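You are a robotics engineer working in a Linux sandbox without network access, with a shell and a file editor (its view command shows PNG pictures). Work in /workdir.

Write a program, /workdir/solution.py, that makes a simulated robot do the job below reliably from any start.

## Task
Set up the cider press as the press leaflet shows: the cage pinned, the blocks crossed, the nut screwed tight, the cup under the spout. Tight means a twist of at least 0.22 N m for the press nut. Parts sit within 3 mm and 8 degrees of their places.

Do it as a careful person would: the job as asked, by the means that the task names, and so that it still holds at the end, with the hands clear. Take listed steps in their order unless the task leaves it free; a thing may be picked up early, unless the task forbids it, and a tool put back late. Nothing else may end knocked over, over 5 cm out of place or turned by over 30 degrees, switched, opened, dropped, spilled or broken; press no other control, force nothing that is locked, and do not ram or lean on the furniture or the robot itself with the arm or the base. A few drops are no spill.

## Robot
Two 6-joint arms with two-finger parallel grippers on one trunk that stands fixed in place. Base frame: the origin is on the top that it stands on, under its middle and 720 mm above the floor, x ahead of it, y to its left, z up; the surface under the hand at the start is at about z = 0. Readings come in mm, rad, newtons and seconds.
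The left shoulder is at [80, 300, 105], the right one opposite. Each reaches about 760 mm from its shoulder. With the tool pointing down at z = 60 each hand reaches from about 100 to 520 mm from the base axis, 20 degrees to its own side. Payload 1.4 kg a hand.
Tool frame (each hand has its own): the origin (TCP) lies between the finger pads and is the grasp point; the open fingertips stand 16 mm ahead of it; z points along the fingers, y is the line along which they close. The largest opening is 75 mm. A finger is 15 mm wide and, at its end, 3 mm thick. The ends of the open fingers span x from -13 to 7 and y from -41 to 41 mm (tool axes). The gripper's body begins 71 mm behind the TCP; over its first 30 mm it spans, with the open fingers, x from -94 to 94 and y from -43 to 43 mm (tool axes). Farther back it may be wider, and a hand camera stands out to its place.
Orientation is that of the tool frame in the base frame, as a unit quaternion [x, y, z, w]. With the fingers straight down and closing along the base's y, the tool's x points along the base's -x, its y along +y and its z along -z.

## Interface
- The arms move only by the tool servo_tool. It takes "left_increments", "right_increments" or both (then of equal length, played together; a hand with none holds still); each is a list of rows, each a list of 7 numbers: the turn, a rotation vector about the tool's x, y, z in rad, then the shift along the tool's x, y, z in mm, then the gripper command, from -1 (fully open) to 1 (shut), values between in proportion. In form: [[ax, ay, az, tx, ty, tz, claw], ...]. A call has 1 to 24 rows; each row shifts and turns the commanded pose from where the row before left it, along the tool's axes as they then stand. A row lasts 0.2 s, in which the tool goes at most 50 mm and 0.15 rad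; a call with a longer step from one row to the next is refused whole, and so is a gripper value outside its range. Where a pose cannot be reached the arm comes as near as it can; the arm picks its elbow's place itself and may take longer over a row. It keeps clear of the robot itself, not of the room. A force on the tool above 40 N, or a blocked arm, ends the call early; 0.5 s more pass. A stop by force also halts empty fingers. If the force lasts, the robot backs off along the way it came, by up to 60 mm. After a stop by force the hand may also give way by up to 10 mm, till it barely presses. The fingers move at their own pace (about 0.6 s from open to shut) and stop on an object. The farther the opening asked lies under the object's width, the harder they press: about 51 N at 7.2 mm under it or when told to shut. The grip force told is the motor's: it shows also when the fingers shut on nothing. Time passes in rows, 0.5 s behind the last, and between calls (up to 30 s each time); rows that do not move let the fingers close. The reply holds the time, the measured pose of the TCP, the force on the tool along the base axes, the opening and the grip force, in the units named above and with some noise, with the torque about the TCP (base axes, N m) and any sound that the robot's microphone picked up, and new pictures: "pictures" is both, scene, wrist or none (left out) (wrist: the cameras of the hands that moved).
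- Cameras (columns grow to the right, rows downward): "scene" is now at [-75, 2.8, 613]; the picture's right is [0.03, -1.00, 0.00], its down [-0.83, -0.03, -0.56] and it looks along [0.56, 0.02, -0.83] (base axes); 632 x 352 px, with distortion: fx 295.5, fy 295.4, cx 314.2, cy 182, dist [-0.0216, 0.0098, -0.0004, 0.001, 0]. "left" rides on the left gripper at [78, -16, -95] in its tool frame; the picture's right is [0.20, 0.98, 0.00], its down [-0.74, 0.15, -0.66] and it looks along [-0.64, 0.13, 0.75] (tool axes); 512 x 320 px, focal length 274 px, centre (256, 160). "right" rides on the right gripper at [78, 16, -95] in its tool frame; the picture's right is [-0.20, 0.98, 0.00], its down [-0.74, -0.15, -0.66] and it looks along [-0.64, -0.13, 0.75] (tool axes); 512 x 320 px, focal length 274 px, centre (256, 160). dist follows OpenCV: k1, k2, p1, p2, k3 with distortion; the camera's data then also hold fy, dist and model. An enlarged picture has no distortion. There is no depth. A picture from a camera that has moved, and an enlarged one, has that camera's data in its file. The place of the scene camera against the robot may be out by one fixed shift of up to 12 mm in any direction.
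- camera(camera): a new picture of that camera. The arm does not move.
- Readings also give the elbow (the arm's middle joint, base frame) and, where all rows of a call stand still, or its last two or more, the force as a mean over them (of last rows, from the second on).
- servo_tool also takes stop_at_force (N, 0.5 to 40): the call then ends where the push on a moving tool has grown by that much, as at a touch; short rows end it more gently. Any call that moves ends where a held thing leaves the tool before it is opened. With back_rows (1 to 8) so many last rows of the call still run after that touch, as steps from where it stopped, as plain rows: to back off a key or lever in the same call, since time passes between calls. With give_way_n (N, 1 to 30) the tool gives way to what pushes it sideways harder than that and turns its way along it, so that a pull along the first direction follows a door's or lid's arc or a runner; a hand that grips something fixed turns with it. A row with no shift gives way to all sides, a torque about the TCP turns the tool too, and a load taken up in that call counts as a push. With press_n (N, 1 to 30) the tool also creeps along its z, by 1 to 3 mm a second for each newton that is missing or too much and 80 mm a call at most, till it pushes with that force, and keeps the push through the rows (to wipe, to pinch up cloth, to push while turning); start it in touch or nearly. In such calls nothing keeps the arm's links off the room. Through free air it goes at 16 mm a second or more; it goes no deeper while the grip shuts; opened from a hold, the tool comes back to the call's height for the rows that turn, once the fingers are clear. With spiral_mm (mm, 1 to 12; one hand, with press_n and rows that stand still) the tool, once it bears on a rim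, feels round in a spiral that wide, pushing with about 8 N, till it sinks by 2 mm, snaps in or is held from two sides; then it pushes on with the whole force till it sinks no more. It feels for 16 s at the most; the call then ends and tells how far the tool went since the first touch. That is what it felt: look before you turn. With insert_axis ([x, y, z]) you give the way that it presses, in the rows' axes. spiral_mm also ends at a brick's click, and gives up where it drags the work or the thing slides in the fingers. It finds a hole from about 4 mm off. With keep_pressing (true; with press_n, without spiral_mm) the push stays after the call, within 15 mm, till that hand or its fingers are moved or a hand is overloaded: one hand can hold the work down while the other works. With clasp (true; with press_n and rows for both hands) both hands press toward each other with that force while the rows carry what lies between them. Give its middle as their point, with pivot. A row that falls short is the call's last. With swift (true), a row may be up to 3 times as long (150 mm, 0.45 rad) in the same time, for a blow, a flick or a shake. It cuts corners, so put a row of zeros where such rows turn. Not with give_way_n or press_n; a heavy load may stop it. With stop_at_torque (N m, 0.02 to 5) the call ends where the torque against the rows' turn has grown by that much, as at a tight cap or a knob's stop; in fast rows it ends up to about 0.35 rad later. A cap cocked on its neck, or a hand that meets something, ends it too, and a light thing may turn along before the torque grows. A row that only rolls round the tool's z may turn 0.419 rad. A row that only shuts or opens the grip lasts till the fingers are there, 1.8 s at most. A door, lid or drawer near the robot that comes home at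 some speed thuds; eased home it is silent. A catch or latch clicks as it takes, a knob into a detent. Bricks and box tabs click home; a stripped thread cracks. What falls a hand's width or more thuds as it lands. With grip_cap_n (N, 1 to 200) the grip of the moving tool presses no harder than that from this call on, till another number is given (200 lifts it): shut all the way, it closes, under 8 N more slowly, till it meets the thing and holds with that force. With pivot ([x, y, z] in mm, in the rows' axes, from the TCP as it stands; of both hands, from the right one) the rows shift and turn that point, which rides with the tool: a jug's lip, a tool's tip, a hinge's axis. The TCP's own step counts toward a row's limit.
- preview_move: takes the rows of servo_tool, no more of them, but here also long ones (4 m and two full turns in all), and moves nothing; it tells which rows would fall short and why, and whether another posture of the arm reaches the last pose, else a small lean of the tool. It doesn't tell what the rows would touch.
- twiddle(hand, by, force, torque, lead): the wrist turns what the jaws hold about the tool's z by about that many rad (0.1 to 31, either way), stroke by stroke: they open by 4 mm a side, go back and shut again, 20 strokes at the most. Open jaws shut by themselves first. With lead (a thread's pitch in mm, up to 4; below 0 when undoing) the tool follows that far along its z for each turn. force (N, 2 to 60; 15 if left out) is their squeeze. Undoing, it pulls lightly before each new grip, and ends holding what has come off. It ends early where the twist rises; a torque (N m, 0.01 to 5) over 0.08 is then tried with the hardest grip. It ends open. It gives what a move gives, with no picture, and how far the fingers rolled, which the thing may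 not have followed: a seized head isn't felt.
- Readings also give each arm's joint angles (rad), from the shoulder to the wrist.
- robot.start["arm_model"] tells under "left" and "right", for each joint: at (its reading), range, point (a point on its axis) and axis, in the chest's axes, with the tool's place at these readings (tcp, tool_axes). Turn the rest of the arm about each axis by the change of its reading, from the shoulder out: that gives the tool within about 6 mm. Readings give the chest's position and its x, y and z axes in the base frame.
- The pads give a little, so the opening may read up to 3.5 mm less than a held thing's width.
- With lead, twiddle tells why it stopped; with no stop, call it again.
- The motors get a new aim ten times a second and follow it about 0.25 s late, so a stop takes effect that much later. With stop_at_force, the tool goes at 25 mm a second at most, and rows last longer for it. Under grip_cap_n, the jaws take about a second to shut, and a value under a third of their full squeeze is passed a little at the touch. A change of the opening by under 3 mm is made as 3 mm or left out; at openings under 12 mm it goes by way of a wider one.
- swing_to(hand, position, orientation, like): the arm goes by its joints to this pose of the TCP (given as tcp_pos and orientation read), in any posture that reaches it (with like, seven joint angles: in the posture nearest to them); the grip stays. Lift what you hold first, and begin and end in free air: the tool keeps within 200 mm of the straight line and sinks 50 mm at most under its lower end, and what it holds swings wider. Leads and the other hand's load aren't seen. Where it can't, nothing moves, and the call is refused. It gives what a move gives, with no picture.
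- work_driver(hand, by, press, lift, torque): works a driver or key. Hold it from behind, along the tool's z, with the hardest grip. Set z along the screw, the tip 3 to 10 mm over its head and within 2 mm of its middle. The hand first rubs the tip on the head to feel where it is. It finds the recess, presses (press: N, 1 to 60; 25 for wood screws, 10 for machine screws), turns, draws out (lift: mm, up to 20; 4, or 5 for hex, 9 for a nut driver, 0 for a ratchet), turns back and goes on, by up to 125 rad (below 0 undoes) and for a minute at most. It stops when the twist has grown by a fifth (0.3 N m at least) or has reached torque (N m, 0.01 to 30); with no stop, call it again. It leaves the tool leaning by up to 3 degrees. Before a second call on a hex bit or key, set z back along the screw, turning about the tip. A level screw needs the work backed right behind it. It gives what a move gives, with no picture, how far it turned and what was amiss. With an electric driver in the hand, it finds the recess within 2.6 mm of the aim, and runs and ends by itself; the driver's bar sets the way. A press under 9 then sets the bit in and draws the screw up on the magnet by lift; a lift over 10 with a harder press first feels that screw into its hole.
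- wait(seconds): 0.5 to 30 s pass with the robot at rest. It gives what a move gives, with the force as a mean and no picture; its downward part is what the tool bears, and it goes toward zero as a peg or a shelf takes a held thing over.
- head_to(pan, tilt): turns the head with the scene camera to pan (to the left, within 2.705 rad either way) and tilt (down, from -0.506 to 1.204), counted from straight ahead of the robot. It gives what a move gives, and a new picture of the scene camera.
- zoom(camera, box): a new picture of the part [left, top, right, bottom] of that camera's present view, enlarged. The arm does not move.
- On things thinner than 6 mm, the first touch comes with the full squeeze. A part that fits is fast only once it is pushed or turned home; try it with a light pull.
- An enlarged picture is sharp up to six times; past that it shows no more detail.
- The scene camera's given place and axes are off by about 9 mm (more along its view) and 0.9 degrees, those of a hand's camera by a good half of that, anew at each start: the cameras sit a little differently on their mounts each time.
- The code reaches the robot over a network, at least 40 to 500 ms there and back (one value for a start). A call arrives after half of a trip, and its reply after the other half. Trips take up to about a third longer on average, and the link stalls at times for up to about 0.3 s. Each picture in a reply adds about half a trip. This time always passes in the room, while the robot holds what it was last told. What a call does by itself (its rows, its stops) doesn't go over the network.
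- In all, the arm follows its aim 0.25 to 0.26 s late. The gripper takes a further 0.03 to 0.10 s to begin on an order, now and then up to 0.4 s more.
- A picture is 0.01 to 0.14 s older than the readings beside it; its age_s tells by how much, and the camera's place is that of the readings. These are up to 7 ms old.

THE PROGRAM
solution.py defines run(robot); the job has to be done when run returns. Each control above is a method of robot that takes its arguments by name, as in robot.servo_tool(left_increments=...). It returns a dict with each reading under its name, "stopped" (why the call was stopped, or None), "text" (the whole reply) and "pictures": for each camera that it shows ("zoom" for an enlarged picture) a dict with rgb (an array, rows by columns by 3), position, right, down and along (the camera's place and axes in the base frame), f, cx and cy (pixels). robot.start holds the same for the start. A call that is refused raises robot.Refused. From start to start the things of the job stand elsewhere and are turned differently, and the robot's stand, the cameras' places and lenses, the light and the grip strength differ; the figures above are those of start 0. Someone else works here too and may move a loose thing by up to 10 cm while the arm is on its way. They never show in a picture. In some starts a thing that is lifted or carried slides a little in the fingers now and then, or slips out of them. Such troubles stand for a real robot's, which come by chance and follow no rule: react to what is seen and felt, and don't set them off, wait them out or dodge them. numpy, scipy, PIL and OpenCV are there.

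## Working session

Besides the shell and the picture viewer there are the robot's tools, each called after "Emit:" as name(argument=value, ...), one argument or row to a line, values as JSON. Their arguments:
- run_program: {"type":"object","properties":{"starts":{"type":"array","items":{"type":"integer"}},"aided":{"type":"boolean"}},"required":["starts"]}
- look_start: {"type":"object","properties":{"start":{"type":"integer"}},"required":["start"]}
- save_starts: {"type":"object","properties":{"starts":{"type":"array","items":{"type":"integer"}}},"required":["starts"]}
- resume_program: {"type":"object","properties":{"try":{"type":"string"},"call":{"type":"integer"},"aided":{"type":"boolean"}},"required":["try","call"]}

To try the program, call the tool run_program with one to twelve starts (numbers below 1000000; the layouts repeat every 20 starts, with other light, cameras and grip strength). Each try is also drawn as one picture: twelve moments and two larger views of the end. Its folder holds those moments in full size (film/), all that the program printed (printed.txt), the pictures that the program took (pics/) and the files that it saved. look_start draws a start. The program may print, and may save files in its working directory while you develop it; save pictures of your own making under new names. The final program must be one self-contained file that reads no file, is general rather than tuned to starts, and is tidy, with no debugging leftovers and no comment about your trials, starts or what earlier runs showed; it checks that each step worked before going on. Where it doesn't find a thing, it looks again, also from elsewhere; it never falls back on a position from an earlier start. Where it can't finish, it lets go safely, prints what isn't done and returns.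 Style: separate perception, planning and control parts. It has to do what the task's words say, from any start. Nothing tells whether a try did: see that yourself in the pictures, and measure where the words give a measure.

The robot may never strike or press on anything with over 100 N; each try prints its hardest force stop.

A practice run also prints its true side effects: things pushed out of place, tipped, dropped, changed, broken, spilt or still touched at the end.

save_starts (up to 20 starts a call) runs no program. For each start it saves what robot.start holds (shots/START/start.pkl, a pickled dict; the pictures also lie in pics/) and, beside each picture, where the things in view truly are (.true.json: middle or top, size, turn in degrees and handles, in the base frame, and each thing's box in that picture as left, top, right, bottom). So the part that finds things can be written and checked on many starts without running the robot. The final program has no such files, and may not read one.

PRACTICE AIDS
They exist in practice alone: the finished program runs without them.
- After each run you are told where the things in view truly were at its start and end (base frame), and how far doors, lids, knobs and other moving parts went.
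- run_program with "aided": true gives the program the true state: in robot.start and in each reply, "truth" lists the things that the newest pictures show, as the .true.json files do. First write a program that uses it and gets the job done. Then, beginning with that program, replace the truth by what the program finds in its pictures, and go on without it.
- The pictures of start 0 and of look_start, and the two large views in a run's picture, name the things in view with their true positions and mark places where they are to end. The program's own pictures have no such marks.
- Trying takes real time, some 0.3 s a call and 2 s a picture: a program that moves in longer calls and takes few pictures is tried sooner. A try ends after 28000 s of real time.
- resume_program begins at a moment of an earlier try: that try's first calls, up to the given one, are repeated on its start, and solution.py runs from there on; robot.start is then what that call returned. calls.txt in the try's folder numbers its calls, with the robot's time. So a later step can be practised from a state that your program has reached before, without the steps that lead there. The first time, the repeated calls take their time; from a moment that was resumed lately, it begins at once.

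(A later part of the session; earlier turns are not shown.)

```bash
cd /workdir; cat src/g_plan.py
```

```text
# ======================================================================================
# Planning: grips, places and routes
# ======================================================================================

PARK = np.array([0.0, -0.55, 1.65, 0.65, np.pi / 2, 0.0])
PICK_ROOM, RELEASE_ROOM = 16, 6  # how much wider than the thing the fingers open
USUAL_ROOM, SCANT_ROOM = -1.0, -3.0  # the least free room, less the solids' slack
USUAL_LEAN, RIGHTING_LEAN, ANY_LEAN = 48, 66, 114  # of a grip, in degrees; the last two serve for what has fallen over
HUB, STIR_RADIUS, FINGERTIP = 31, 32.0, np.array([1.3, 0.0, TIP])


class Trouble(Exception):
    """A step did not go as planned."""


def room_solids():
    """The table top and the shelves beside it."""
    s = Shape()
    s.brick((-300, 900), (-900, 900), (-200, 0), slack=-2.5)
    s.brick((-300, 900), (-900, -650), (0, 900))
    return Solids.joined([s.finish().solids, STAND])


ROOM = room_solids()


def turns(count):
    return [pose(R=rz(2 * np.pi * n / count)) for n in range(count)]


def spins(kind):
    """The turns after which a thing is the same for the hand."""
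    return turns(kind.folds or 24)


def upright(T):
    return tilt(T) < 0.8


class Grip:
    """A way to hold a thing: the tool's pose in the thing's frame, and the width between the pads."""

    def __init__(self, tool, width, cost=0.0):
        self.tool, self.width, self.cost = tool, width, cost

    def opening(self, room):
        return min(round(self.width + room), 75)


def holds(kind):
    """Where the pads may take a thing: (point, heading of the fingers' flat side, width, cost)."""
    if kind in HALVES:
        return [((70.26 * math.cos(a), 70.26 * math.sin(a), 85 - depth), a + side, 10, 0.7 * (a - np.pi / 2) ** 2 + 3 / depth)
                for a in np.radians(np.arange(10, 180, 20)) for side in (np.pi / 2, -np.pi / 2) for depth in (8, 11)]
    if kind is LID:
        return [((0, KNOB_Y, 21.5), heading(T), 15, 0) for T in turns(48)]
    if kind is BLOCK:
        return [((x, 0, z), 0, 22, (x / 45) ** 2 + z / 30) for x in range(-36, 37, 6) for z in (13, 16.5)]
    if kind is PLATE:
        return [((x, 0, 6.5), 0, 48, (x / 30) ** 2) for x in (0, 10, -10, 20, -20, 30, -30, 38, -38)]
    if kind is NUT:
        return ([((0, 0, 15), yaw, HUB, yaw ** 2) for yaw in (0, 0.25, -0.25, 0.5)]
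                + [((x, 0, 16), 0, 9.6, 1.0) for x in (31, -31)])
    height, width = {PIN: (62, 17), WASHER: (5.5, 35), CUP: (27, 56)}[kind]
    return [((0, 0, height), 0, width, 0)]


@functools.lru_cache(None)
def grips(kind, most):
    """The grips on a kind of thing that lean by at most so many degrees."""
    found, leans = [], np.radians(np.arange(-most, most + 1, 3 if kind is LID else 6))
    for ((x, y, z), yaw, width, cost), lean in itertools.product(holds(kind), leans):
        under_pad = 5.7 * abs(math.sin(lean)) + 4 * math.cos(lean)
        tool = tool_pose([x, y, max(z, under_pad + 1.2)], yaw, lean) @ pose(-PAD)
        if gripper_solids("left", width + 1).at(tool).gap_to(kind.shape.solids, 2) > -1.6:
            found.append(Grip(tool, width, cost + (lean - 0.1) ** 2))
    if kind in HALVES and most == ANY_LEAN:
        found += [Grip(pose([0, 0, 85], ry(np.pi)) @ grip.tool, grip.width, grip.cost + 0.3) for grip in found]
    return found


def swung(q, angle):
    """The posture with the whole arm swung up about the shoulder."""
    return np.maximum(q - [0, angle, 0, 0, 0, 0], np.minimum(JOINT_LOW + 0.6, q))


def raised(hand, q, height):
    """The posture with the pads straight above where they are. Higher up, the tool has to lean outward for that."""
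    frames = link_frames(hand, q)
    pads, across = frames[-1] @ pose(PAD), frames[0][:3, 1]
    for lean, room in ((0, 0.15), (height / 800, 0.1), (height / 400, 0.03)):
        higher = inverse(hand, pose(pads[:3, 3] + height * UP, rot(-across * lean) @ pads[:3, :3]) @ pose(-PAD))
        if joint_room(higher) > min(room, joint_room(q) - 0.02):
            return higher
    return swung(q, height / 350)


def near_pose(T, grip):
    """From here the open hand goes straight to a grip on a thing at this pose."""
    tool, away = T @ grip.tool, 1.2 * UP - np.sign(grip.tool[2, 2]) * T[:3, 2]
    return shifted(tool, 24 * unit(away - (away @ tool[:3, 1]) * tool[:3, 1]))


def posture_cost(q):
    room = joint_room(q)
    if room < 0.01 or abs(q[4] - np.pi / 2) > 1.1:
        return np.inf
    return (12 * max(0.25 - room, 0) ** 2 + 350 * max(0.11 - room, 0) ** 2
            + 0.15 * (q[4] - np.pi / 2) ** 2 + 0.03 * q[5] ** 2 + 0.6 * max(1.1 - q[2], 0) + 4 * max(q[0] - 1.4, 0))


def own_room(hand, q, front):
    """The free room between an arm's links and the solids that ride with its tool."""
    frames = link_frames(hand, q)
    links, front = [link.at(F) for link, F in zip(LINKS[:3], frames)], front.at(frames[-1])
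    return min(front.gap_to(link, 20) + spare for link, spare in zip(links, (1, 10, -2)))


def pointing(hand, point, turn, lean):
    """The tool's pose with the shut fingers' tip at a point, leaning away from the shoulder but for a turn."""
    return tool_pose(point, math.atan2(point[1] - 300 * SIDE[hand], point[0] - 60) + turn, lean) @ pose(-FINGERTIP)


def stirring(nut, R, angle):
    """The tool's pose with the shut fingers' tip on the circle of the nut's wings, just under them."""
    return pose(nut[:3, 3] + rz(angle) @ [STIR_RADIUS, 0, 10] - R @ FINGERTIP, R)


class Site:
    """Where a thing is taken up or put down.

    goal: gives its pose there, by the latest estimate; spins: the turns of that pose that do as well;
    way: the shifts by which it comes or goes, the farthest first; room: how much wider than it the fingers open;
    landmarks: the things that the goal goes by; ahead: solids that will be in the way by the time it is used.
    """

    def __init__(self, planner, thing, goal, way, room, turned=None, landmarks=(), ahead=()):
        self.thing, self.goal, self.way, self.room, self.landmarks = thing, goal, way, room, landmarks
        self.spins, self.planner = turned or spins(thing.kind), planner
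        self.poses = [goal() @ spin for spin in self.spins]
        self.obstacles = {hand: Solids.joined([planner.obstacles(hand, [thing]), *ahead]) for hand in SIDE}
        self.reach, self.best = functools.lru_cache(None)(self.reach), functools.lru_cache(None)(self.best)

    def reach(self, hand, grip):
        """The poses that the arm reaches with this grip, as (cost, index), the cheapest first."""
        found = []
        for index, T in enumerate(self.poses):
            tool, cost = T @ grip.tool, 0.0
            if tool[2, 2] < -0.38:
                for spot in (shifted(tool, self.way[0]), shifted(tool, 24 * UP), tool):
                    cost = max(cost, self.planner.effort(hand, spot)) if cost < np.inf else cost
                found.append((cost + self.planner.reluctance(hand, tool) if cost < np.inf else cost, index))
        return sorted(f for f in found if f[0] < np.inf)

    def bound(self, hand, grip):
        return min(self.reach(hand, grip), default=[np.inf])[0]

    def clearance(self, hand, grip, T):
        tool, near, own = T @ grip.tool, near_pose(T, grip), self.thing.shape.solids.at(T)
        wide, least = grip.opening(self.room), 8.0
        checks = [(tool, wide, 0)] + [(shifted(tool, shift), round(grip.width), 0) for shift in self.way]
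        for spot, gap, wanted in checks + [(near, wide, 2)]:
            q = inverse(hand, spot)
            least = min(least, -9 if q is None else self.planner.clearance(hand, q, gap, self.obstacles[hand], most=14) - wanted)
            if least < -4:
                return least
        if least > 1.5 and self.planner.hover_pose(hand, near, wide, self.obstacles[hand]) is near:
            least = 1.5
        return min(least, *(gripper_solids(hand, wide).at(spot).gap_to(own, 8) + 1.5 for spot in (tool, near)))

    def opening(self, hand, grip, T):
        """How far the fingers can open here to let go."""
        for room in (PICK_ROOM, 11):
            fingers = gripper_solids(hand, grip.opening(room))
            if all(fingers.at(spot).gap_to(self.obstacles[hand], 4) > 2 for spot in (T @ grip.tool, near_pose(T, grip))):
                return grip.opening(room)
        return grip.opening(RELEASE_ROOM)

    def hidden(self, hand, grip, T):
        """The share of the thing that the arm hides from the head on the way here."""
        T = shifted(T, self.way[min(1, len(self.way) - 1)])
        arm = [arm_solids(hand, inverse(hand, T @ grip.tool)), gripper_solids(hand, round(grip.width)).at(T @ grip.tool)]
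        return Solids.joined(arm).hide(apply(T, self.thing.shape.skin[::4]), self.planner.world.head).mean()

    def best(self, hand, grip, least=None):
        """The cost and the index of the pose with which this grip does best here, with at least so much room."""
        best, least = (np.inf, None), least or self.planner.least_room
        for cost, index in self.reach(hand, grip):
            if cost >= best[0]:
                break
            room = self.clearance(hand, grip, self.poses[index])
            cost += 0.06 * max(5 - room, 0) ** 2 if room > least else np.inf
            if cost < best[0] and self.landmarks and self.thing.kind in (PLATE, WASHER, NUT, CUP):
                cost += 2 * max(self.hidden(hand, grip, self.poses[index]) - 0.5, 0)
            best = min(best, (cost, index), key=lambda b: b[0])
        return best


def cheapest(sites, choices, limit=np.inf, count=1):
    """The few (cost, hand, grip) that do best at all these sites."""
    bounds = []
    for hand, grip in choices:
        bound = grip.cost
        for site in sites:
            bound += site.bound(hand, grip) if bound < limit else 0
        bounds.append((bound, hand, grip))
    found = []
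    for bound, hand, grip in sorted(bounds, key=lambda b: b[0]):
        if bound >= (found[-1][0] if len(found) == count else limit):
            break
        cost = grip.cost
        for site in sites:
            cost += site.best(hand, grip)[0] if cost < limit else 0
        if cost < limit:
            found = sorted(found + [(cost, hand, grip)], key=lambda f: f[0])[:count]
    return found


class Transfer:
    """One hand takes a thing from a site; `spot` is where it puts it down to take it anew, if it has to."""

    def __init__(self, cost, hand, grip, pick, spot=None):
        self.cost, self.hand, self.grip, self.thing, self.spot = cost, hand, grip, pick.thing, spot
        self.spin, self.way = pick.spins[pick.best(hand, grip)[1]], pick.way


class Planner:
    REGRIP_COST = 1.6

    def __init__(self, world):
        self.world, self.shunned, self.least_room = world, [], USUAL_ROOM

    def effort(self, hand, tool):
        """The cost of the posture for a tool pose. The joints' ends go by what the arm reads."""
        q = inverse(hand, tool)
        return np.inf if q is None else posture_cost(q - self.world.joint_error(hand, q))

    def reluctance(self, hand, tool):
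        """The extra cost of a tool pose like those at which something has gone wrong."""
        twists = [twist_between(T, tool) for other, T in self.shunned if other == hand and norm((T - tool)[:3, 3]) < 35]
        return sum(2.0 for twist in twists if norm(twist[3:]) < 0.25)

    def parked(self, hand):
        return abs(self.world.joints(hand) - PARK).max() < 0.12

    def obstacles(self, hand, apart=(), parked=True):
        """What an arm has to keep clear of. The other arm counts as parked, or else as it stands."""
        world, other = self.world, next(h for h in SIDE if h != hand)
        parts = [ROOM] + ([arm_solids(other, PARK)] if parked else [world.robot_solids([other])])
        for thing in world.things:
            if thing not in apart and not thing.hand:
                solids = world.solids(thing)
                solids.slack = solids.slack - 2.5 * (thing.kind in BOARDS)
                parts.append(solids)
        return Solids.joined(parts)

    def clearance(self, hand, q, gap, obstacles, load=None, most=30.0):
        """The free room round an arm and its load, which is given in tool axes. The arm keeps clear of its own links by
        its readings, so room toward them goes by those, and counts fivefold."""
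        frames = link_frames(hand, q)
        front = Solids.joined([gripper_solids(hand, gap), load]) if load else gripper_solids(hand, gap)
        links = Solids.joined([link.at(F) for link, F in zip(LINKS[1:], frames[1:])])
        own = own_room(hand, q - self.world.joint_error(hand, q), front)
        return min(front.at(frames[-1]).gap_to(obstacles, most), links.gap_to(obstacles, most), max(own, 5 * own - 24))

    def passable(self, hand, tools, gap, obstacles, least=2.0):
        return all(self.effort(hand, T) < 1.5 and self.clearance(hand, inverse(hand, T), gap, obstacles, most=8) > least
                   for T in tools)

    def hover_pose(self, hand, near, gap, obstacles):
        """A little way back from a near pose, where the hand's camera has a good view; that pose if there is no room."""
        q = inverse(hand, near)
        for T in () if q is None else (near @ pose([0, 0, -42]), forward(hand, raised(hand, q, 38)), near @ pose([0, 0, -20])):
            if joint_room(inverse(hand, T)) > 0.04 and self.clearance(hand, inverse(hand, T), gap, obstacles, most=7) > 6:
                return T
        return near

    # ---- bringing things from place to place

    def lift(self, kind, T):
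        """The shifts by which a thing leaves a place on the table or in a holder, the farthest first."""
        return [55 * T[:3, 2], 36 * T[:3, 2], 15 * T[:3, 2]] if kind is PIN and upright(T) else [30 * UP]

    def pick_site(self, thing, way=None, ahead=()):
        T = self.world.pose(thing)
        return Site(self, thing, lambda: T, self.lift(thing.kind, T) if way is None else way, PICK_ROOM, ahead=ahead)

    def spot_site(self, thing, spot, room=PICK_ROOM, ahead=()):
        return Site(self, thing, lambda: spot, self.lift(thing.kind, spot), room, ahead=ahead)

    def spots(self, thing, lying=False):
        """Free and level places where a thing may be put down, upright or as it lies: a few for each heading.
        An upright pin needs a holder."""
        world, shape = self.world, thing.shape
        others = Solids.joined([STAND] + [world.solids(t) for t in world.things if t is not thing and t.kind not in BOARDS])
        if thing.kind is PIN and not lying:
            holders = [world.pose(board) @ pose([*at, BOARD_TOP]) for board in world.of_kind(CAGE_BOARD) for at in PIN_HOLDERS]
            yield from (T for T in holders if shape.solids.at(T).gap_to(others) > 5)
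            return
        grid = np.array([[x, y, 0.0] for x in range(150, 500, 25) for y in range(-450, 451, 25)])
        stance = pose(R=world.pose(thing)[:3, :3] if lying else None)
        stance = shifted(stance, -apply(stance, shape.centre) * [1, 1, 0] - apply(stance, shape.hull)[:, 2].min() * UP)
< truncated lines 305-306 >
...g) * [1, 1, 0], 6)
        for turn in turns(12)[:12 if lying else 12 // (thing.kind.folds or 12)]:
            taken = []
            for middle, count in regions if len(world.of_kind(*BOARDS)) == 2 else regions[:1]:
                for point in grid[np.argsort(np.linalg.norm(grid - middle, axis=1))[:200]]:
                    if len(taken) < count and all(norm(point - other) > 60 for other in taken):
                        T = shifted(turn @ stance, point)
                        if shape.solids.at(shifted(T, 5 * UP)).gap_to(others, 16) > 15:
                            heights = np.array([world.ground(apply(T, foot) + 10 * spin[:3, 0]) for spin in turns(4)])
                            if np.ptp(heights) < 2.5:
                                taken.append(point)
                                yield shifted(T, heights.mean() * UP)

    def choices(self, thing):
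        most = USUAL_LEAN if upright(self.world.pose(thing)) else RIGHTING_LEAN
        return [(hand, grip) for hand in SIDE for grip in grips(thing.kind, most)]

    def taking(self, pick, limit=np.inf):
        """The best way just to take a thing; None if there is none."""
        return next((Transfer(*found, pick) for found in cheapest([pick], self.choices(pick.thing), limit)), None)

    def transfer(self, pick, place, ahead=()):
        """The best way to bring a thing to a site, with a stop on the table if need be; None if there is none.
        If solids are ahead, it always stops, where they will leave it within reach."""
        thing, choices = pick.thing, self.choices(pick.thing)
        best = None if ahead else next((Transfer(*found, pick) for found in cheapest([place, pick], choices)), None)
        if best and (thing.kind is PIN or best.cost < self.REGRIP_COST + 1):
            return best
        firsts, seconds = ([found for hand in SIDE for found in cheapest([site], [c for c in choices if c[0] == hand], count=14)]
                           for site in (pick, place))
        for spot in self.spots(thing) if firsts and seconds else ():
            limit = (best.cost if best else np.inf) - self.REGRIP_COST
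            site = self.spot_site(thing, spot, ahead=ahead)
            for later, _, _ in cheapest([site, place], [f[1:] for f in seconds], limit - min(f[0] for f in firsts)):
                for cost, hand, grip in cheapest([site, pick], [f[1:] for f in firsts], limit - later):
                    best = Transfer(cost + later + self.REGRIP_COST, hand, grip, pick, spot)
        return best

    def turning_round(self, pick, place):
        """For a fallen thing that no transfer suits: how to lay it down elsewhere so that one does; None if there is no way."""
        thing, found = pick.thing, []
        firsts = [found[1:] for hand in SIDE
                  for found in cheapest([pick], [(hand, grip) for grip in grips(thing.kind, ANY_LEAN)], count=20)]
        for site in (self.spot_site(thing, spot) for spot in self.spots(thing, lying=True)) if firsts else ():
            for cost, hand, grip in cheapest([site, pick], firsts):
                found += [(cost + later[0], hand, grip, site) for later in cheapest([site], self.choices(thing))]
        return next((Transfer(cost + 2 * self.REGRIP_COST, hand, grip, pick, site.goal())
                     for cost, hand, grip, site in sorted(found, key=lambda f: f[0])[:20] if self.transfer(site, place)), None)

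    def aside(self, thing, grip, preferred=()):
        """A site where a held thing can be put down; None if there is none."""
        sites = (self.spot_site(thing, spot, RELEASE_ROOM) for spot in itertools.chain(preferred, self.spots(thing)))
        return next((site for site in sites if site.best(thing.hand, grip)[0] < 4), None)

    def slid(self, thing, shift):
        """A thing's pose when it lies level after a shift along the table."""
        T = self.world.pose(thing)
        ground = np.median(self.world.ground(apply(T, thing.shape.skin) + shift))
        return pose([*(self.world.centre(thing) + shift)[:2], ground], rz(heading(T)))

    def slides(self, thing):
        """The shifts along the table that bring a thing within easy reach, the handiest first."""
        world, T, shape = self.world, self.world.pose(thing), thing.shape
        centre, floor = world.centre(thing), np.quantile(world.ground(apply(T, shape.skin)), 0.7)
        others = Solids.joined([STAND] + [world.solids(t) for t in world.things if t is not thing and t.kind not in BOARDS])
        for shift in sorted((length * turn[:3, 0] for length in (60, 110) for turn in turns(12)),
                            key=lambda shift: norm((centre + shift)[:2] - [400, 20]) + 0.7 * norm(shift)):
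            grounds = [world.ground(apply(T, shape.skin) + share * shift) for share in (0.6, 1)]
            path = [shape.solids.at(shifted(T, share * shift + 2 * UP)).gap_to(others) for share in (0.3, 0.6, 1)]
            if np.max(grounds) < floor + 4 and np.ptp(grounds[1]) < 2 and min(path) > 5:
                if cheapest([self.spot_site(thing, self.slid(thing, shift))], self.choices(thing), 2.5):
                    yield shift

    def drag(self, thing):
        """For a thing with a hole that no grip reaches: the hand, its pose with a fingertip in that hole, and the shift
        that brings the thing within reach; None if there is none."""
        hole, shifts = apply(self.world.pose(thing), 2 * thing.shape.centre) - 3 * UP, list(self.slides(thing))
        obstacles = {hand: self.obstacles(hand, [thing]) for hand in SIDE}
        tools = [(hand, pointing(hand, hole, turn, lean)) for lean in (0.4, 0.55, 0.25, 0.7, -0.3, -0.5, -0.65)
                 for turn in (0, 0.3, -0.3, 0.6, -0.6, 0.9, -0.9, 1.2, -1.2) for hand in SIDE]
        for least in (6, 2, self.least_room):
            fitting = [(hand, T) for hand, T in tools if self.passable(hand, [T, shifted(T, 20 * UP)], 0, obstacles[hand], least)]
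            for shift, (hand, T) in itertools.product(shifts, sorted(fitting, key=lambda f: self.reluctance(*f))):
                if self.passable(hand, [shifted(T, s) for s in (shift / 2, shift, shift + 20 * UP)], 0, obstacles[hand], least):
                    return hand, T, shift

    # ---- turning the nut

    def stir(self, nut):
        """The hand and the tool's orientation with which a fingertip can go round the nut."""
        T, found = self.world.pose(nut), []
        for hand, turn, lean in itertools.product(SIDE, (0, 0.3, -0.3, 0.6, -0.6), (0.45, 0.55, 0.7)):
            R = pointing(hand, T[:3, 3], turn, lean)[:3, :3]
            tools = [shifted(stirring(T, R, a), z * UP) for a in np.arange(8) * np.pi / 4 for z in (0, 30)]
            found.append((max(self.effort(hand, tool) for tool in tools) + 3 * lean + 0.3 * turn ** 2, hand, R, tools))
        for _, hand, R, tools in sorted(found, key=lambda f: f[0]):
            if self.passable(hand, tools, 0, self.obstacles(hand, [nut])):
                return hand, R
        raise Trouble("no finger can go round the nut")

    def stroke(self, nut):
        """How to take the nut by its hub so as to turn it farthest clockwise, and how far that is."""
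        pick, step, found = self.pick_site(nut, [24 * UP]), 0.15, []
        for hand, grip in self.choices(nut):
            for cost, index in pick.reach(hand, grip) if grip.width == HUB else ():
                tools = (pick.poses[index] @ pose(R=rz(-step * n)) @ grip.tool for n in range(1, 23))
                easy = itertools.takewhile(lambda T: max(self.effort(hand, shifted(T, z * UP)) for z in (0, 28)) < 0.8, tools)
                found.append((cost + grip.cost + 0.8 * self.parked(hand), hand, grip, index, list(easy)))
        best = (np.inf, None, 0.0)
        for cost, hand, grip, index, tools in sorted(found, key=lambda f: f[0] - 2 * step * len(f[4])):
            if cost - 2 * step * len(tools) < best[0] and pick.clearance(hand, grip, pick.poses[index]) > 1:
                free = list(itertools.takewhile(lambda T: self.passable(
                    hand, [T, shifted(T, 28 * UP)], grip.opening(PICK_ROOM), pick.obstacles[hand]), tools))
                if len(free) > 1 and cost - 2 * step * len(free) < best[0]:
                    best = (cost - 2 * step * len(free), (hand, grip, pick.spins[index]), step * len(free))
        if best[1] is None:
            raise Trouble("no grip can turn the nut")
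        return (*best[1], best[2])

    # ---- moving through free air

    def route(self, hand, goal, load=None):
        """The postures by which an arm gets to a goal posture, each with its share of the wanted room."""
        world = self.world
        start, obstacles = world.joints(hand), self.obstacles(hand, parked=False)
        solids = load and load.shape.solids.at(world.filter.value[load])
        wanted, gap = 16 + 2 * min(world.doubt(hand), 15), round(world.gap[hand])

        @functools.lru_cache(None)
        def room(q):
            return min(self.clearance(hand, np.array(q), gap, obstacles, solids, wanted), wrist_reach(q) / 2 - 20)

        least, best = min(room(tuple(start)), room(tuple(goal)), 6) - 2, (np.inf, None)
        vias = [[(height, raised(hand, q, height)) for height in (0, 30, 60, 100, 150, 220)]
                + [(40 + 400 * angle, swung(q, angle)) for angle in (0.2, 0.4, 0.7, 1.2)] for q in (start, goal)]
        for (a, first), (b, second) in sorted(itertools.product(*vias), key=lambda pair: pair[0][0] + pair[1][0]):
            corners, cost, chain = [start, first, second, goal], 0.06 * (a + b), []
            for A, B in zip(corners, corners[1:]):
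                steps = math.ceil(norm((B - A) * [500, 500, 400, 250, 200, 110]) / 18 - 0.01)
                chain += [tuple(A + (B - A) * (n + 1) / steps) for n in range(steps)]
            for q in chain[2::4] + chain[::4] + chain[1::2]:
                if cost < best[0]:
                    cost += 14 * (1 - room(q) / wanted) ** 2 + 60 * (room(q) < least) if room(q) > min(least, 0) else np.inf
            best = min(best, (cost, chain), key=lambda c: c[0])
        if best[1] is None:
            raise Trouble("there is no free route")
        return [(np.array(q), room(q) / wanted) for q in best[1]]

    def view(self, hand, point, distance=330.0):
        """A posture with room to spare from which the hand's camera sees a point; None if there is none."""
        obstacles, mount = self.obstacles(hand), self.world.filter.value[hand, "mount"]
        outward = math.atan2(point[1] - 300 * SIDE[hand], point[0] - 60)
        others = [self.world.solids(t) for t in self.world.things
                  if t.kind not in BOARDS and norm(self.world.centre(t) - point) > 60]
        blockers, found = Solids.joined(others + [STAND]), []
        for turn, lean, far in itertools.product((0, 0.5, -0.5, 1, -1, 1.6, -1.6), (0.15, 0.4, 0.65, -0.15), (1, 0.8, 1.25)):
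            T = tool_pose([0, 0, 0], outward + turn, lean)
            T = shifted(T, point - apply(T @ mount, np.array([0, 0.2, 1]) * distance * far))
            if self.effort(hand, T) < 2 and not blockers.hide(np.array([point]), apply(T, mount[:3, 3]))[0]:
                found.append((self.effort(hand, T) + 0.2 * abs(turn) + lean ** 2 + abs(far - 1), tuple(inverse(hand, T))))
        wanted = 20 + 2 * min(self.world.doubt(hand), 15)
        postures = (np.array(q) for _, q in sorted(found))
        return next((q for q in postures if self.clearance(hand, q, 75, obstacles, most=60) > wanted), None)


# ======================================================================================
# Planning: the leaflet's steps
# ======================================================================================

PIN_FOOT, LID_FOOT, LID_TOP, PLATE_TOP, NUT_SEAT = 84.4, 108.4, 119.55, 175.55, 185.7
THREAD_START, PITCH = 196.0, 1.75
CUP_OUT, BLOCK_OUT = 140.5, 32.0
STACKED = (LID, BLOCK, PLATE, WASHER)
GUIDED = (PIN, PLATE, WASHER, NUT)  # the eyes or the spindle keep these from shifting


class Step:
    """One part's place in the frame of the press, and the shifts (in the part's frame) by which it gets there."""

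    def __init__(self, name, kind, at, yaw, way):
        self.name, self.kind, self.place, self.way = name, kind, pose(at, rz(yaw)), np.array(way, float)
        self.spins = turns(24) if kind is NUT else spins(kind)
        self.tries, self.passed = 0, False

    def lies_on(self, other):
        if other.kind in HALVES:
            return self.kind in (HIGH_HALF, PIN) and self is not other
        return self.kind in STACKED and other.kind in STACKED and self.place[2, 3] > other.place[2, 3]

    def misfit(self, T, goal):
        """How far a part at this pose is from its goal: sideways, upward and in angle."""
        spin = self.nearest_spin(T, goal)
        points = [self.kind.shape.centre] + [(x, 0, 56) for x in (EYE_X, -EYE_X) if self.kind in HALVES]
        shifts = apply(T, points) - apply(goal @ spin, points)
        angle = norm(rotvec((inv(goal @ spin) @ T)[:3, :3])) if len(self.spins) < 3 else tilt(inv(goal) @ T)
        return np.linalg.norm(shifts[:, :2], axis=1).max(), shifts[0, 2], angle

    def nearest_spin(self, T, goal):
        return max(self.spins, key=lambda spin: np.trace(inv(goal @ spin) @ T))


def leaflet_steps():
    """The halves are aimed a little beyond their places, as they settle toward the arm when it lets go."""
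    half_way, pin_way = [(0, 12, 78), (0, 12, 25), (0, 12, 4)], [(0, 0, 64), (0, 0, 43), (0, 0, 20)]
    lid_way, block_way = np.array([(0, 17, 58), (0, 0.2, 34), (0, 0.5, 16), (0, 0.5, 5)]), [(0, 14, 45), (0, 0, 27), (0, 0, 4)]
    return [Step("the low-eyed cage half", LOW_HALF, (0, 0, FLOOR), 0, half_way + [(0.6, 0, 2.5)]),
            Step("the high-eyed cage half", HIGH_HALF, (0, 0, FLOOR), np.pi, half_way + [(-0.6, 0, 2.5)]),
            Step("the far locking pin", PIN, (EYE_X, 0, PIN_FOOT), 0, pin_way),
            Step("the locking pin by the spout", PIN, (-EYE_X, 0, PIN_FOOT), 0, pin_way),
            Step("the far lid", LID, (0, 0, LID_FOOT), -np.pi / 2, lid_way),
            Step("the near lid", LID, (0, 0, LID_FOOT), np.pi / 2, lid_way + (0, 0.6, 0)),
            Step("the left lower block", BLOCK, (0, BLOCK_OUT, LID_TOP), 0, block_way),
            Step("the right lower block", BLOCK, (0, -BLOCK_OUT, LID_TOP), np.pi, block_way),
            Step("the far upper block", BLOCK, (BLOCK_OUT, 0, LID_TOP + 22), -np.pi / 2, block_way),
            Step("the near upper block", BLOCK, (-BLOCK_OUT, 0, LID_TOP + 22), np.pi / 2, block_way),
            Step("the thrust plate", PLATE, (0, 0, LID_TOP + 44), 0, [(0, 0, 64), (0, 0, 49), (0, 0, 28), (0, 0, 5)]),
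            Step("the washer", WASHER, (0, 0, PLATE_TOP), 0, [(0, 0, 52), (0, 0, 37), (0, 0, 18), (0, 0, 4)]),
            Step("the press nut", NUT, (0, 0, THREAD_START + 0.7), 0, [(0, 0, 30), (0, 0, 15.5), (0, 0, 6)]),
            Step("the cup", CUP, (-CUP_OUT, 0, 0), 0, [(-28, 0, 70), (-28, 0, 3), (0, 0, 3)])]
```

```bash
cd /workdir; cat src/h_control.py src/i_skills.py
```

```text
# ======================================================================================
# Control: moving the arms and the fingers
# ======================================================================================

FAST, CARRY, TURNING, STEADY, SLOW, CREEP = 44.0, 32.0, 26.0, 12.0, 5.0, 1.8  # mm a row; 330 mm count as one rad
MOST_ROWS = 24
TOUCH, CUP_SQUEEZE, FULL_SQUEEZE = 18.0, 18.0, 200.0  # N
MOST_STRAIN = 13.0  # mm; friction alone holds the tool back by less
PAD_CORNERS = PAD + np.array([[20, 0, 0], [-20, 0, 0], [0, 25, 0], [0, -25, 0]])


def row_time(A, B, pace):
    twist = twist_between(A, B)
    return max(norm(twist[:3]), 330 * norm(twist[3:])) / pace


def paced(start, legs):
    """Poses a row apart, through legs (pose, pace), starting and ending gently. Also gives the legs left over."""
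    poses, times = [start], [0.0]
    while legs and times[-1] < MOST_ROWS - 6:
        T, pace = legs[0]
        time, left = row_time(poses[-1], T, pace), MOST_ROWS - 4 - times[-1]
        poses.append(T if time <= left else moved(poses[-1], twist_between(poses[-1], T) * left / time))
        times.append(times[-1] + min(time, left) + 1e-9)
        legs = legs[1:] if time <= left else legs
    ramp = min(2.5, times[-1] / 2)
    middles = np.arange(math.ceil(times[-1] + ramp + 0.2)) + 0.5
    speeds = np.minimum(np.minimum(middles, middles[::-1]), max(ramp, 0.5))
    at = np.interp(np.cumsum(speeds) / speeds.sum() * times[-1], times, np.arange(len(times))).clip(max=len(times) - 1 - 1e-9)
    return [moved(poses[int(a)], twist_between(poses[int(a)], poses[int(a) + 1]) * (a % 1)) for a in at], legs


class Arms:
    def __init__(self, robot, world):
        self.robot, self.world, self.readings = robot, world, robot.start
        self.claw = {hand: -1.0 for hand in SIDE}
        self.load = {hand: None for hand in SIDE}
        self.width = {hand: 0.0 for hand in SIDE}
        self.borne = {hand: (0.0, PAD) for hand in SIDE}  # the weight that the command allows for, and where it hangs
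        self.aim = dict(world.read)  # where the tool would be if nothing had held it back since it went through free air
        self.short = False  # the last call ended at a row that the arm could not reach

    def play(self, hand, poses, bear=True, **options):
        """Sends the arm from the first pose through the others, one a row. Tells whether it was stopped."""
        thing, first = self.load[hand], braced(hand, poses[0], *self.borne[hand])
        middle = apply(self.world.filter.value[thing], thing.shape.centre) if thing else PAD
        self.borne[hand] = (thing.kind.weight if thing and bear else 0.0, middle)
        self.aim[hand] = self.aim[hand] @ inv(poses[0]) @ poses[-1]
        poses = [first] + [braced(hand, T, *self.borne[hand]) for T in poses[1:]]
        twists = [twist_between(A, B) for A, B in zip(poses, poses[1:])]
        rows = [[*map(float, twist[3:]), *map(float, twist[:3]), self.claw[hand]] for twist in twists]
        try:
            self.readings = self.robot.servo_tool(**{hand + "_increments": rows}, **options)
        except self.robot.Refused as refusal:
            raise Trouble(f"a move was refused ({refusal})")
        self.world.take(self.readings)
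        width, stopped, self.short = self.width[hand], self.readings["stopped"] or "", "out of reach" in self.readings["text"]
        if stopped or self.short:
            self.aim[hand] = self.world.read[hand]
        if thing and ("left the tool" in stopped or self.world.gap[hand] < max(width - 7, width / 2)):
            self.unload(hand)
            thing.fallen = True
            raise Trouble(f"the {thing.kind.name} slipped out of the fingers")
        return bool(stopped)

    def follow(self, hand, legs, **options):
        """Moves the tool through legs (pose as the arm reads it, pace). Tells whether it was stopped."""
        poses = [self.world.read[hand]]
        while legs:
            start = poses[-1]
            poses, legs = paced(start, legs)
            if self.play(hand, [start] + poses, **options):
                return True
            if self.short:
                break
        return False

    def travel(self, hand, route):
        top, world = CARRY if self.load[hand] else FAST, self.world
        legs = [(forward(hand, world.joints_to_read(hand, q).clip(JOINT_LOW + 0.04, JOINT_HIGH - 0.04)),
                 np.clip(top * room, STEADY, top)) for q, room in route]
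        stopped = self.follow(hand, legs)
        self.aim[hand] = world.read[hand]
        if stopped or (legs and norm((world.read[hand] - legs[-1][0])[:3, 3]) > 30):
            raise Trouble("the arm was stopped on its way")

    def strain(self, hand):
        """How far the tool is held back, sideways or downward."""
        return norm(np.minimum((self.aim[hand] - self.world.read[hand])[:3, 3], [np.inf, np.inf, 0]))

    def relax(self, hand):
        """Takes back what the arm presses against something."""
        if self.strain(hand) > MOST_STRAIN / 2:
            self.play(hand, [self.aim[hand]] + paced(self.aim[hand], [(self.world.read[hand], STEADY)])[0])
            self.aim[hand] = self.world.read[hand]

    def glide(self, hand, poses, pace=STEADY, **options):
        """Moves the tool straight through true poses. Tells whether it was stopped."""
        return self.follow(hand, [(self.world.pose_to_read(hand, T), pace) for T in poses], **options)

    def offsets(self, hand, T):
        """How the corners of the load, or else of the pads, are shifted from where this tool pose has them."""
        thing = self.load[hand]
        points = apply(self.world.filter.value[thing], thing.shape.hull) if thing else PAD_CORNERS
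        return apply(self.world.tool(hand), points) - apply(T, points)

    def miss(self, hand, T, height=0.5):
        """The usual size of those shifts; height counts by the given share."""
        return math.sqrt(((self.offsets(hand, T) * [1, 1, height]) ** 2).sum(1).mean())

    def above(self, hand, T):
        return self.offsets(hand, T)[:, 2].mean()

    def settle(self, hand, T, within, most=9.0):
        """The joints are soft, so what is left of a move is made up for; in all by `most`, in case something is in
        the way. Tells whether the tool has about got there."""
        for n in range(4):
            tool = self.world.tool(hand)
            better = moved(tool, twist_between(tool, T) * (0.75 if n else 1.0))
            most -= math.sqrt((self.offsets(hand, better).clip([-np.inf, -np.inf, 0]) ** 2).sum(1).mean())
            if self.miss(hand, T) <= within + 0.15 * n or most < 0 or self.strain(hand) > MOST_STRAIN:
                break
            self.glide(hand, [better], SLOW)
        return self.miss(hand, T) < within + 2

    def twist(self, hand):
        """The twist that the hand reads against turning clockwise, about the upright through its pads."""
        lever = self.world.read[hand][:3, :3] @ PAD / 1000
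        return (self.readings[hand + "_wrist_torque"] - np.cross(lever, self.readings[hand + "_ft_force"]))[2]

    def set_gap(self, hand, gap):
        self.claw[hand] = float(np.clip(1 - gap / 37.5, -1, 1))

    def move_fingers(self, hand, gap, **options):
        self.set_gap(hand, gap)
        self.play(hand, [self.world.read[hand]] * 2, **options)

    def shut(self, hand, grip, squeeze):
        """Shuts the fingers. Tells whether they stop as far apart as the grip has it."""
        self.move_fingers(hand, 0, grip_cap_n=squeeze)
        return -5 < self.world.gap[hand] - grip.width < 3.5

    def take_load(self, hand, thing, grip):
        self.world.attach(thing, hand, grip.tool)
        self.load[hand], self.width[hand] = thing, grip.width

    def grip(self, hand):
        """How the hand holds its load now."""
        return Grip(inv(self.world.filter.value[self.load[hand]]), self.width[hand])

    def unload(self, hand):
        self.world.detach(self.load[hand])
        self.load[hand] = None

    def hand_over(self, hand):
        """Lets the ground take over the load's weight."""
        if self.borne[hand][0]:
            self.play(hand, [self.world.read[hand]] * 3, bear=False)

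    def release(self, hand, gap):
        self.hand_over(hand)
        self.unload(hand)
        self.move_fingers(hand, gap)


# ======================================================================================
# Control: taking, putting and screwing, guided by the pictures
# ======================================================================================

SEATED_TWIST, MOST_TWIST = 0.25, 0.62  # N m; the readings hold up to about 0.2 of the joints' own friction
HUB_SQUEEZE = 46.0  # N; with this the pads slip round the nut's hub at about twice the twist that is asked


class Skills:
    def __init__(self, world, watcher, planner, arms):
        self.world, self.watcher, self.planner, self.arms = world, watcher, planner, arms
        self.origin = []  # the place on the table that the load came from, if it did
        self.source = (np.eye(4), False)  # the tool's pose when it took the load; whether that was a part of the press

    # ---- getting about

    def go(self, hand, q):
        other = next(h for h in SIDE if h != hand)
        for mover, goal in ((other, PARK), (hand, q)):
            if not self.planner.parked(mover) if goal is PARK else abs(self.world.joints(mover) - goal).max() > 0.01:
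                self.arms.travel(mover, self.planner.route(mover, goal, self.arms.load[mover]))

    def go_to(self, hand, T):
        q = inverse(hand, T)
        if joint_room(q) < 0:
            raise Trouble("a pose is out of reach")
        self.go(hand, q)

    def park(self):
        self.go("left", PARK)

    def unfold(self):
        """From the start, both arms go up and back, out of the head's view."""
        world, arms = self.world, self.arms
        for hand in SIDE:
            arms.follow(hand, [(shifted(world.read[hand], 70 * UP) @ pose(R=ry(-0.45)), FAST)])
            arms.travel(hand, [(world.joints(hand) + (PARK - world.joints(hand)) * n / 12, 1.0) for n in range(1, 13)])

    def withdraw(self, hand):
        """Takes a hand up from whatever it is at. A load that has hardly left its place stays there."""
        world, arms, thing = self.world, self.arms, self.arms.load[hand]
        if not self.planner.parked(hand):
            arms.relax(hand)
            if thing and arms.miss(hand, self.source[0], 1) < 9:
                arms.glide(hand, self.source[:1], SLOW)
                arms.release(hand, arms.width[hand] + RELEASE_ROOM)
                thing.fitted = self.source[1]
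            elif not thing and arms.claw[hand] == 1 and world.gap[hand] > 3:
                arms.move_fingers(hand, world.gap[hand] + 10)
            arms.travel(hand, [(raised(hand, world.joints(hand), height), 0.2) for height in (20, 40)])

    def back_off(self, hand, near):
        """Takes the fingers out by way of a near pose, to where the hand's camera sees what they have left."""
        hover = self.planner.hover_pose(hand, near, round(self.world.gap[hand]), self.planner.obstacles(hand))
        self.arms.glide(hand, [near, hover], 9)

    def look_from(self, hand, point, distance=330.0):
        """Brings a hand's camera to see a point and gives its picture; None if there is no such view."""
        q = self.planner.view(hand, np.array(point, float), distance)
        if q is not None:
            self.go(hand, q)
            return self.watcher.hand_picture(hand)

    def fail(self, hand, tool, why):
        """Gives up a move. The planner then prefers other poses of the tool, and the arm's place is checked anew."""
        self.planner.shunned.append((hand, tool))
        self.world.distrust(hand)
        raise Trouble(why)

    # ---- taking

    def grasp(self, hand, thing, grip, squeeze):
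        """Brings the open fingers round a thing, looking on the way, and shuts them."""
        world, arms, name = self.world, self.arms, thing.kind.name
        planned = world.pose(thing)

        def check_place():
            if thing.lost or norm((world.pose(thing) - planned)[:3, 3]) > 14:
                raise Trouble(f"the {name} is not where it was")

        if world.doubt(hand, inverse(hand, planned @ grip.tool)) > 4:
            if picture := self.look_from(hand, world.centre(thing), 260):
                self.watcher.observe(picture, [thing], most=8)
                check_place()
        wide = grip.opening(PICK_ROOM)
        arms.set_gap(hand, wide)
        self.go_to(hand, self.planner.hover_pose(hand, near_pose(world.pose(thing), grip), wide, self.planner.obstacles(hand)))
        self.watcher.look(hand, [thing])
        check_place()
        arms.glide(hand, [near_pose(world.pose(thing), grip)])
        shown = self.watcher.sees(hand, thing)
        check_place()
        T = world.pose(thing)
        if not shown:
            self.fail(hand, T @ grip.tool, f"the {name} does not show before the fingers")
        if self.planner.pick_site(thing, [10 * UP]).clearance(hand, grip, T) < -3.5:
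            raise Trouble(f"there is no room for the fingers at the {name}")
        arrived = arms.settle(hand, near_pose(T, grip), 2.0, 25)
        if not arrived or arms.glide(hand, [T @ grip.tool], SLOW, stop_at_force=TOUCH) or not arms.settle(hand, T @ grip.tool, 1.1):
            self.fail(hand, T @ grip.tool, f"the fingers did not get to the {name}")
        if not arms.shut(hand, grip, squeeze):
            self.fail(hand, T @ grip.tool, f"the fingers did not shut well on the {name}")

    def take(self, plan):
        world, arms, hand, thing = self.world, self.arms, plan.hand, plan.thing
        fitted = thing.fitted
        world.turn_frame(thing, plan.spin)
        self.grasp(hand, thing, plan.grip, CUP_SQUEEZE if thing.kind is CUP else FULL_SQUEEZE)
        self.origin, self.source = [] if fitted else [world.pose(thing)], (world.tool(hand), fitted)
        arms.take_load(hand, thing, plan.grip)
        way = [shifted(world.tool(hand), shift) for shift in reversed(plan.way)]
        if arms.glide(hand, way, 8, stop_at_force=30 if fitted else None) or norm((world.tool(hand) - way[-1])[:3, 3]) > 20:
            raise Trouble(f"the {thing.kind.name} does not come free")
        self.watcher.look(hand, [thing])

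    def drag(self, thing, hand, tool, shift):
        """Pulls a thing along the table, with a fingertip in its hole."""
        world, arms, planned = self.world, self.arms, self.world.centre(thing)
        arms.set_gap(hand, 0)
        self.go_to(hand, shifted(tool, 20 * UP))
        if not self.watcher.inspect(hand, thing) or norm(world.centre(thing) - planned) > 14:
            raise Trouble(f"the {thing.kind.name} is not where it was")
        tool = shifted(tool, world.centre(thing) - planned)
        arms.settle(hand, shifted(tool, 20 * UP), 1.0, 25)
        arms.glide(hand, [tool], SLOW)
        arms.settle(hand, tool, 0.8)
        first = world.tool(hand)
        arms.glide(hand, [shifted(first, -7 * UP), shifted(first, shift - 7 * UP)], SLOW, stop_at_force=TOUCH)
        T, gone = world.pose(thing), (world.tool(hand) - first)[:3, 3] * [1, 1, 0]
        world.turn_frame(thing, inv(T) @ (self.planner.slid(thing, gone) if norm(gone) > 35 else shifted(T, gone)))
        world.loosen(thing, 4, 0.15)
        self.back_off(hand, shifted(world.tool(hand), 30 * UP))
        if not self.watcher.inspect(hand, thing):
            raise Trouble(f"the {thing.kind.name} did not follow the finger")

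    # ---- putting

    def carrying(self, site, spin, shift):
        """The tool's pose that has the load at a site but for a shift, by the latest estimate."""
        return shifted(site.goal() @ spin, shift) @ self.arms.grip(site.thing.hand).tool

    def align(self, site, target, within, most):
        """Looks and corrects until the load is at a target, which moves with the estimate. Tells whether it got there."""
        thing, hand = site.thing, site.thing.hand
        for _ in range(3):
            self.watcher.inspect(hand, thing, site.landmarks)
            small = self.arms.miss(hand, target()) < within + 1.2
            if not self.arms.settle(hand, target(), within, most):
                return False
            if small:
                break
        return True

    def descend(self, site, spin, way, surely):
        """Carries the load along a way to a site. Gives the tool's poses at the points that it has reached."""
        hand, trail = site.thing.hand, []
        for n, shift in enumerate(way):
            target = functools.partial(self.carrying, site, spin, shift)
            precise = n > 0 and norm(shift[:2]) < 14 and (n < 2 or shift[2] < 17)
            if n > 0 and self.arms.glide(hand, [target()], SLOW, stop_at_force=TOUCH):
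                break
            if not self.align(site, target, 0.85 if precise else 1.6, 10 if n else 40):
                break
            if surely:
                self.check_load(site, site.goal() @ spin)
            trail.append(self.world.tool(hand))
        return trail

    def land(self, site, spin, exactly):
        """Sets the load on its ground. Pushed along there it would drag that too, so it is put right by small hops.
        Tells whether it is down."""
        world, arms, thing, hand = self.world, self.arms, site.thing, site.thing.hand
        target = functools.partial(self.carrying, site, spin, site.way[-1] * [1, 1, 0] + 0.3 * UP)
        arms.glide(hand, [target()], SLOW, stop_at_force=TOUCH)
        for n in range(3):
            arms.hand_over(hand)
            self.watcher.inspect(hand, thing, site.landmarks)
            if arms.above(hand, target()) > 1.6:
                arms.glide(hand, [shifted(world.tool(hand), -min(arms.above(hand, target()), 6) * UP)], SLOW, bear=False)
            if arms.above(hand, target()) > 3.2 or arms.miss(hand, target(), 0) > 7:
                return False
            if not exactly or arms.miss(hand, target(), 0) < 1.1 + 0.25 * n:
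                break
            level = shifted(target(), arms.above(hand, target()) * UP)
            arms.glide(hand, [shifted(world.tool(hand), 5 * UP), shifted(level, 5 * UP), level], CREEP)
        return True

    def lower(self, site, surely=True):
        """Brings the load down at a site. Where it meets something it backs out and tries again, aiming away from the side
        that it had strayed to. If it need not go surely to its place, it stays where it meets the ground."""
        world, arms, thing, hand = self.world, self.arms, site.thing, site.thing.hand
        index = site.best(hand, arms.grip(hand), -3.5)[1]
        if index is None:
            raise Trouble(f"the {thing.kind.name} cannot be put down as it is held")
        spin, way = site.spins[index], np.array(site.way)
        if arms.miss(hand, self.carrying(site, spin, way[0])) > 12:
            self.go_to(hand, self.carrying(site, spin, way[0]))
        for _ in range(3):
            world.loosen(thing, 1.0, 0.03)
            trail = self.descend(site, spin, way, surely)
            n = min(len(trail), len(way) - 1)
            if len(trail) == len(way) and (self.land(site, spin, surely and thing.kind not in GUIDED) or not surely):
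                return
            strayed = arms.offsets(hand, self.carrying(site, spin, site.way[n])).mean(0)[:2]
            if n > 0 and norm(strayed) < 4:
                way[n - 1:n + 1, :2] -= 0.6 * strayed.clip(-2, 2)
            world.jolt(0.5, 0.005)
            arms.relax(hand)
            arms.glide(hand, trail[::-1], 8)
        self.fail(hand, self.carrying(site, spin, 0 * UP), f"the {thing.kind.name} does not go into its place")

    def check_load(self, site, T):
        thing, hand = site.thing, site.thing.hand
        for mark in site.landmarks:
            if mark.lost or (mark.kind is PRESS and mark.misses > 1):
                raise Trouble(f"the {mark.kind.name} is not where it was")
        if thing.misses > 3 or site.clearance(hand, self.arms.grip(hand), T) < -4.5:
            raise Trouble(f"the {thing.kind.name} has slid in the fingers")

    def let_go(self, site):
        world, arms, thing, hand = self.world, self.arms, site.thing, site.thing.hand
        grip, T = arms.grip(hand), world.pose(thing)
        arms.release(hand, site.opening(hand, grip, T))
        thing.fitted = bool(site.landmarks) and thing.kind is not CUP
        self.back_off(hand, near_pose(T, grip))
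        for neighbour in site.landmarks[1:]:
            world.loosen(neighbour, 0.6)
        return self.watcher.inspect(hand, thing, site.landmarks)

    def put(self, site, surely=True):
        """Puts the load down at a site. Tells whether it shows there afterwards."""
        self.lower(site, surely)
        return self.let_go(site)

    def set_down(self, thing):
        """Puts the load back where it came from, or else on a free spot."""
        site = self.planner.aside(thing, self.arms.grip(thing.hand), self.origin)
        self.origin = []
        if not site:
            raise Trouble(f"there is no spot for the {thing.kind.name}")
        self.put(site, surely=False)

    # ---- screwing

    def note_turn(self, nut, angle, doubt):
        """Takes in that the nut has been turned clockwise."""
        nut.turns += angle / (2 * np.pi)
        self.world.turn_frame(nut, pose([0, 0, -PITCH * angle / (2 * np.pi)], rz(-angle)))
        self.world.loosen(nut, 0.2 + 0.06 * angle, [0.005, 0.005, doubt])
        self.world.jolt(0.4, 0.01)

    def stir(self, nut, angle, landmarks):
        """Runs the loose nut down its thread: one fingertip goes round and pushes a wing."""
        world, arms, (hand, R) = self.world, self.arms, self.planner.stir(nut)
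        arms.set_gap(hand, 0)
        self.go_to(hand, shifted(stirring(world.pose(nut), R, heading(world.pose(nut)) + np.pi / 2), 28 * UP))
        self.find_nut(hand, nut, landmarks)
        T = world.pose(nut)
        circle = [shifted(stirring(T, R, heading(T) + np.pi / 2 - a), -UP * PITCH * a / (2 * np.pi))
                  for a in np.linspace(0, angle + 1.3, round(6 * angle) + 8)]
        arms.settle(hand, shifted(circle[0], 28 * UP), 1.5, 90)
        if arms.glide(hand, circle[:1], SLOW, stop_at_force=TOUCH) or not arms.settle(hand, circle[0], 1.5):
            raise Trouble("the fingertip did not get between the nut's wings")
        self.note_turn(nut, angle, 0.3)
        if arms.glide(hand, circle[1:] + circle[-2:-5:-1], 9):
            raise Trouble("the fingertip was stopped on its way round")
        self.back_off(hand, shifted(circle[-4], 26 * UP))
        self.find_nut(hand, nut, landmarks)

    def stroke(self, nut, landmarks):
        """Turns the nut by its hub as far as the arm goes. Where the twist rises it goes on slowly, until the nut stays
        behind while the pads slip round it. Tells whether it is tight."""
        world, arms, (hand, grip, spin, angle) = self.world, self.arms, self.planner.stroke(nut)
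        world.turn_frame(nut, spin)
        self.grasp(hand, nut, grip, HUB_SQUEEZE)
        first, twists = world.tool(hand), [0.0]

        def turned():
            return -wrap(heading(world.tool(hand) @ inv(first)) + angle / 2) + angle / 2

        def turn(by, pace, **options):
            axis, T = pose(world.pose(nut)[:3, 3]), world.tool(hand)
            arc = [axis @ pose([0, 0, -PITCH * a / (2 * np.pi)], rz(-a)) @ inv(axis) @ T for a in np.linspace(0, by, round(8 * by) + 2)]
            return arms.glide(hand, arc[1:], pace, **options)

        if turn(angle, TURNING, stop_at_torque=SEATED_TWIST) or arms.twist(hand) > SEATED_TWIST:
            while len(twists) < 15 and twists[-1] < MOST_TWIST and turned() < angle + 0.05:
                turn(0.03, SLOW)
                twists.append(arms.twist(hand))
        self.note_turn(nut, turned(), 0.05)
        unslipped = heading(world.pose(nut))
        arms.move_fingers(hand, grip.opening(PICK_ROOM))
        self.back_off(hand, shifted(world.tool(hand), 28 * UP))
        shown = self.find_nut(hand, nut, landmarks)
        slip = wrap(2 * (heading(world.pose(nut)) - unslipped)) / 2
        return max(twists) > MOST_TWIST or (shown and max(twists) > 0.3 and 0.16 < slip < 0.7)

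    def find_nut(self, hand, nut, landmarks):
        """Looks how the nut stands after it has been turned. Tells whether it shows."""
        pictures = [self.watcher.hand_picture(hand), self.watcher.scene_picture(self.world.centre(nut), 65)]
        self.watcher.find_turn(nut, pictures)
        return any([nut in self.watcher.observe(picture, [*landmarks, nut]) for picture in pictures])
```

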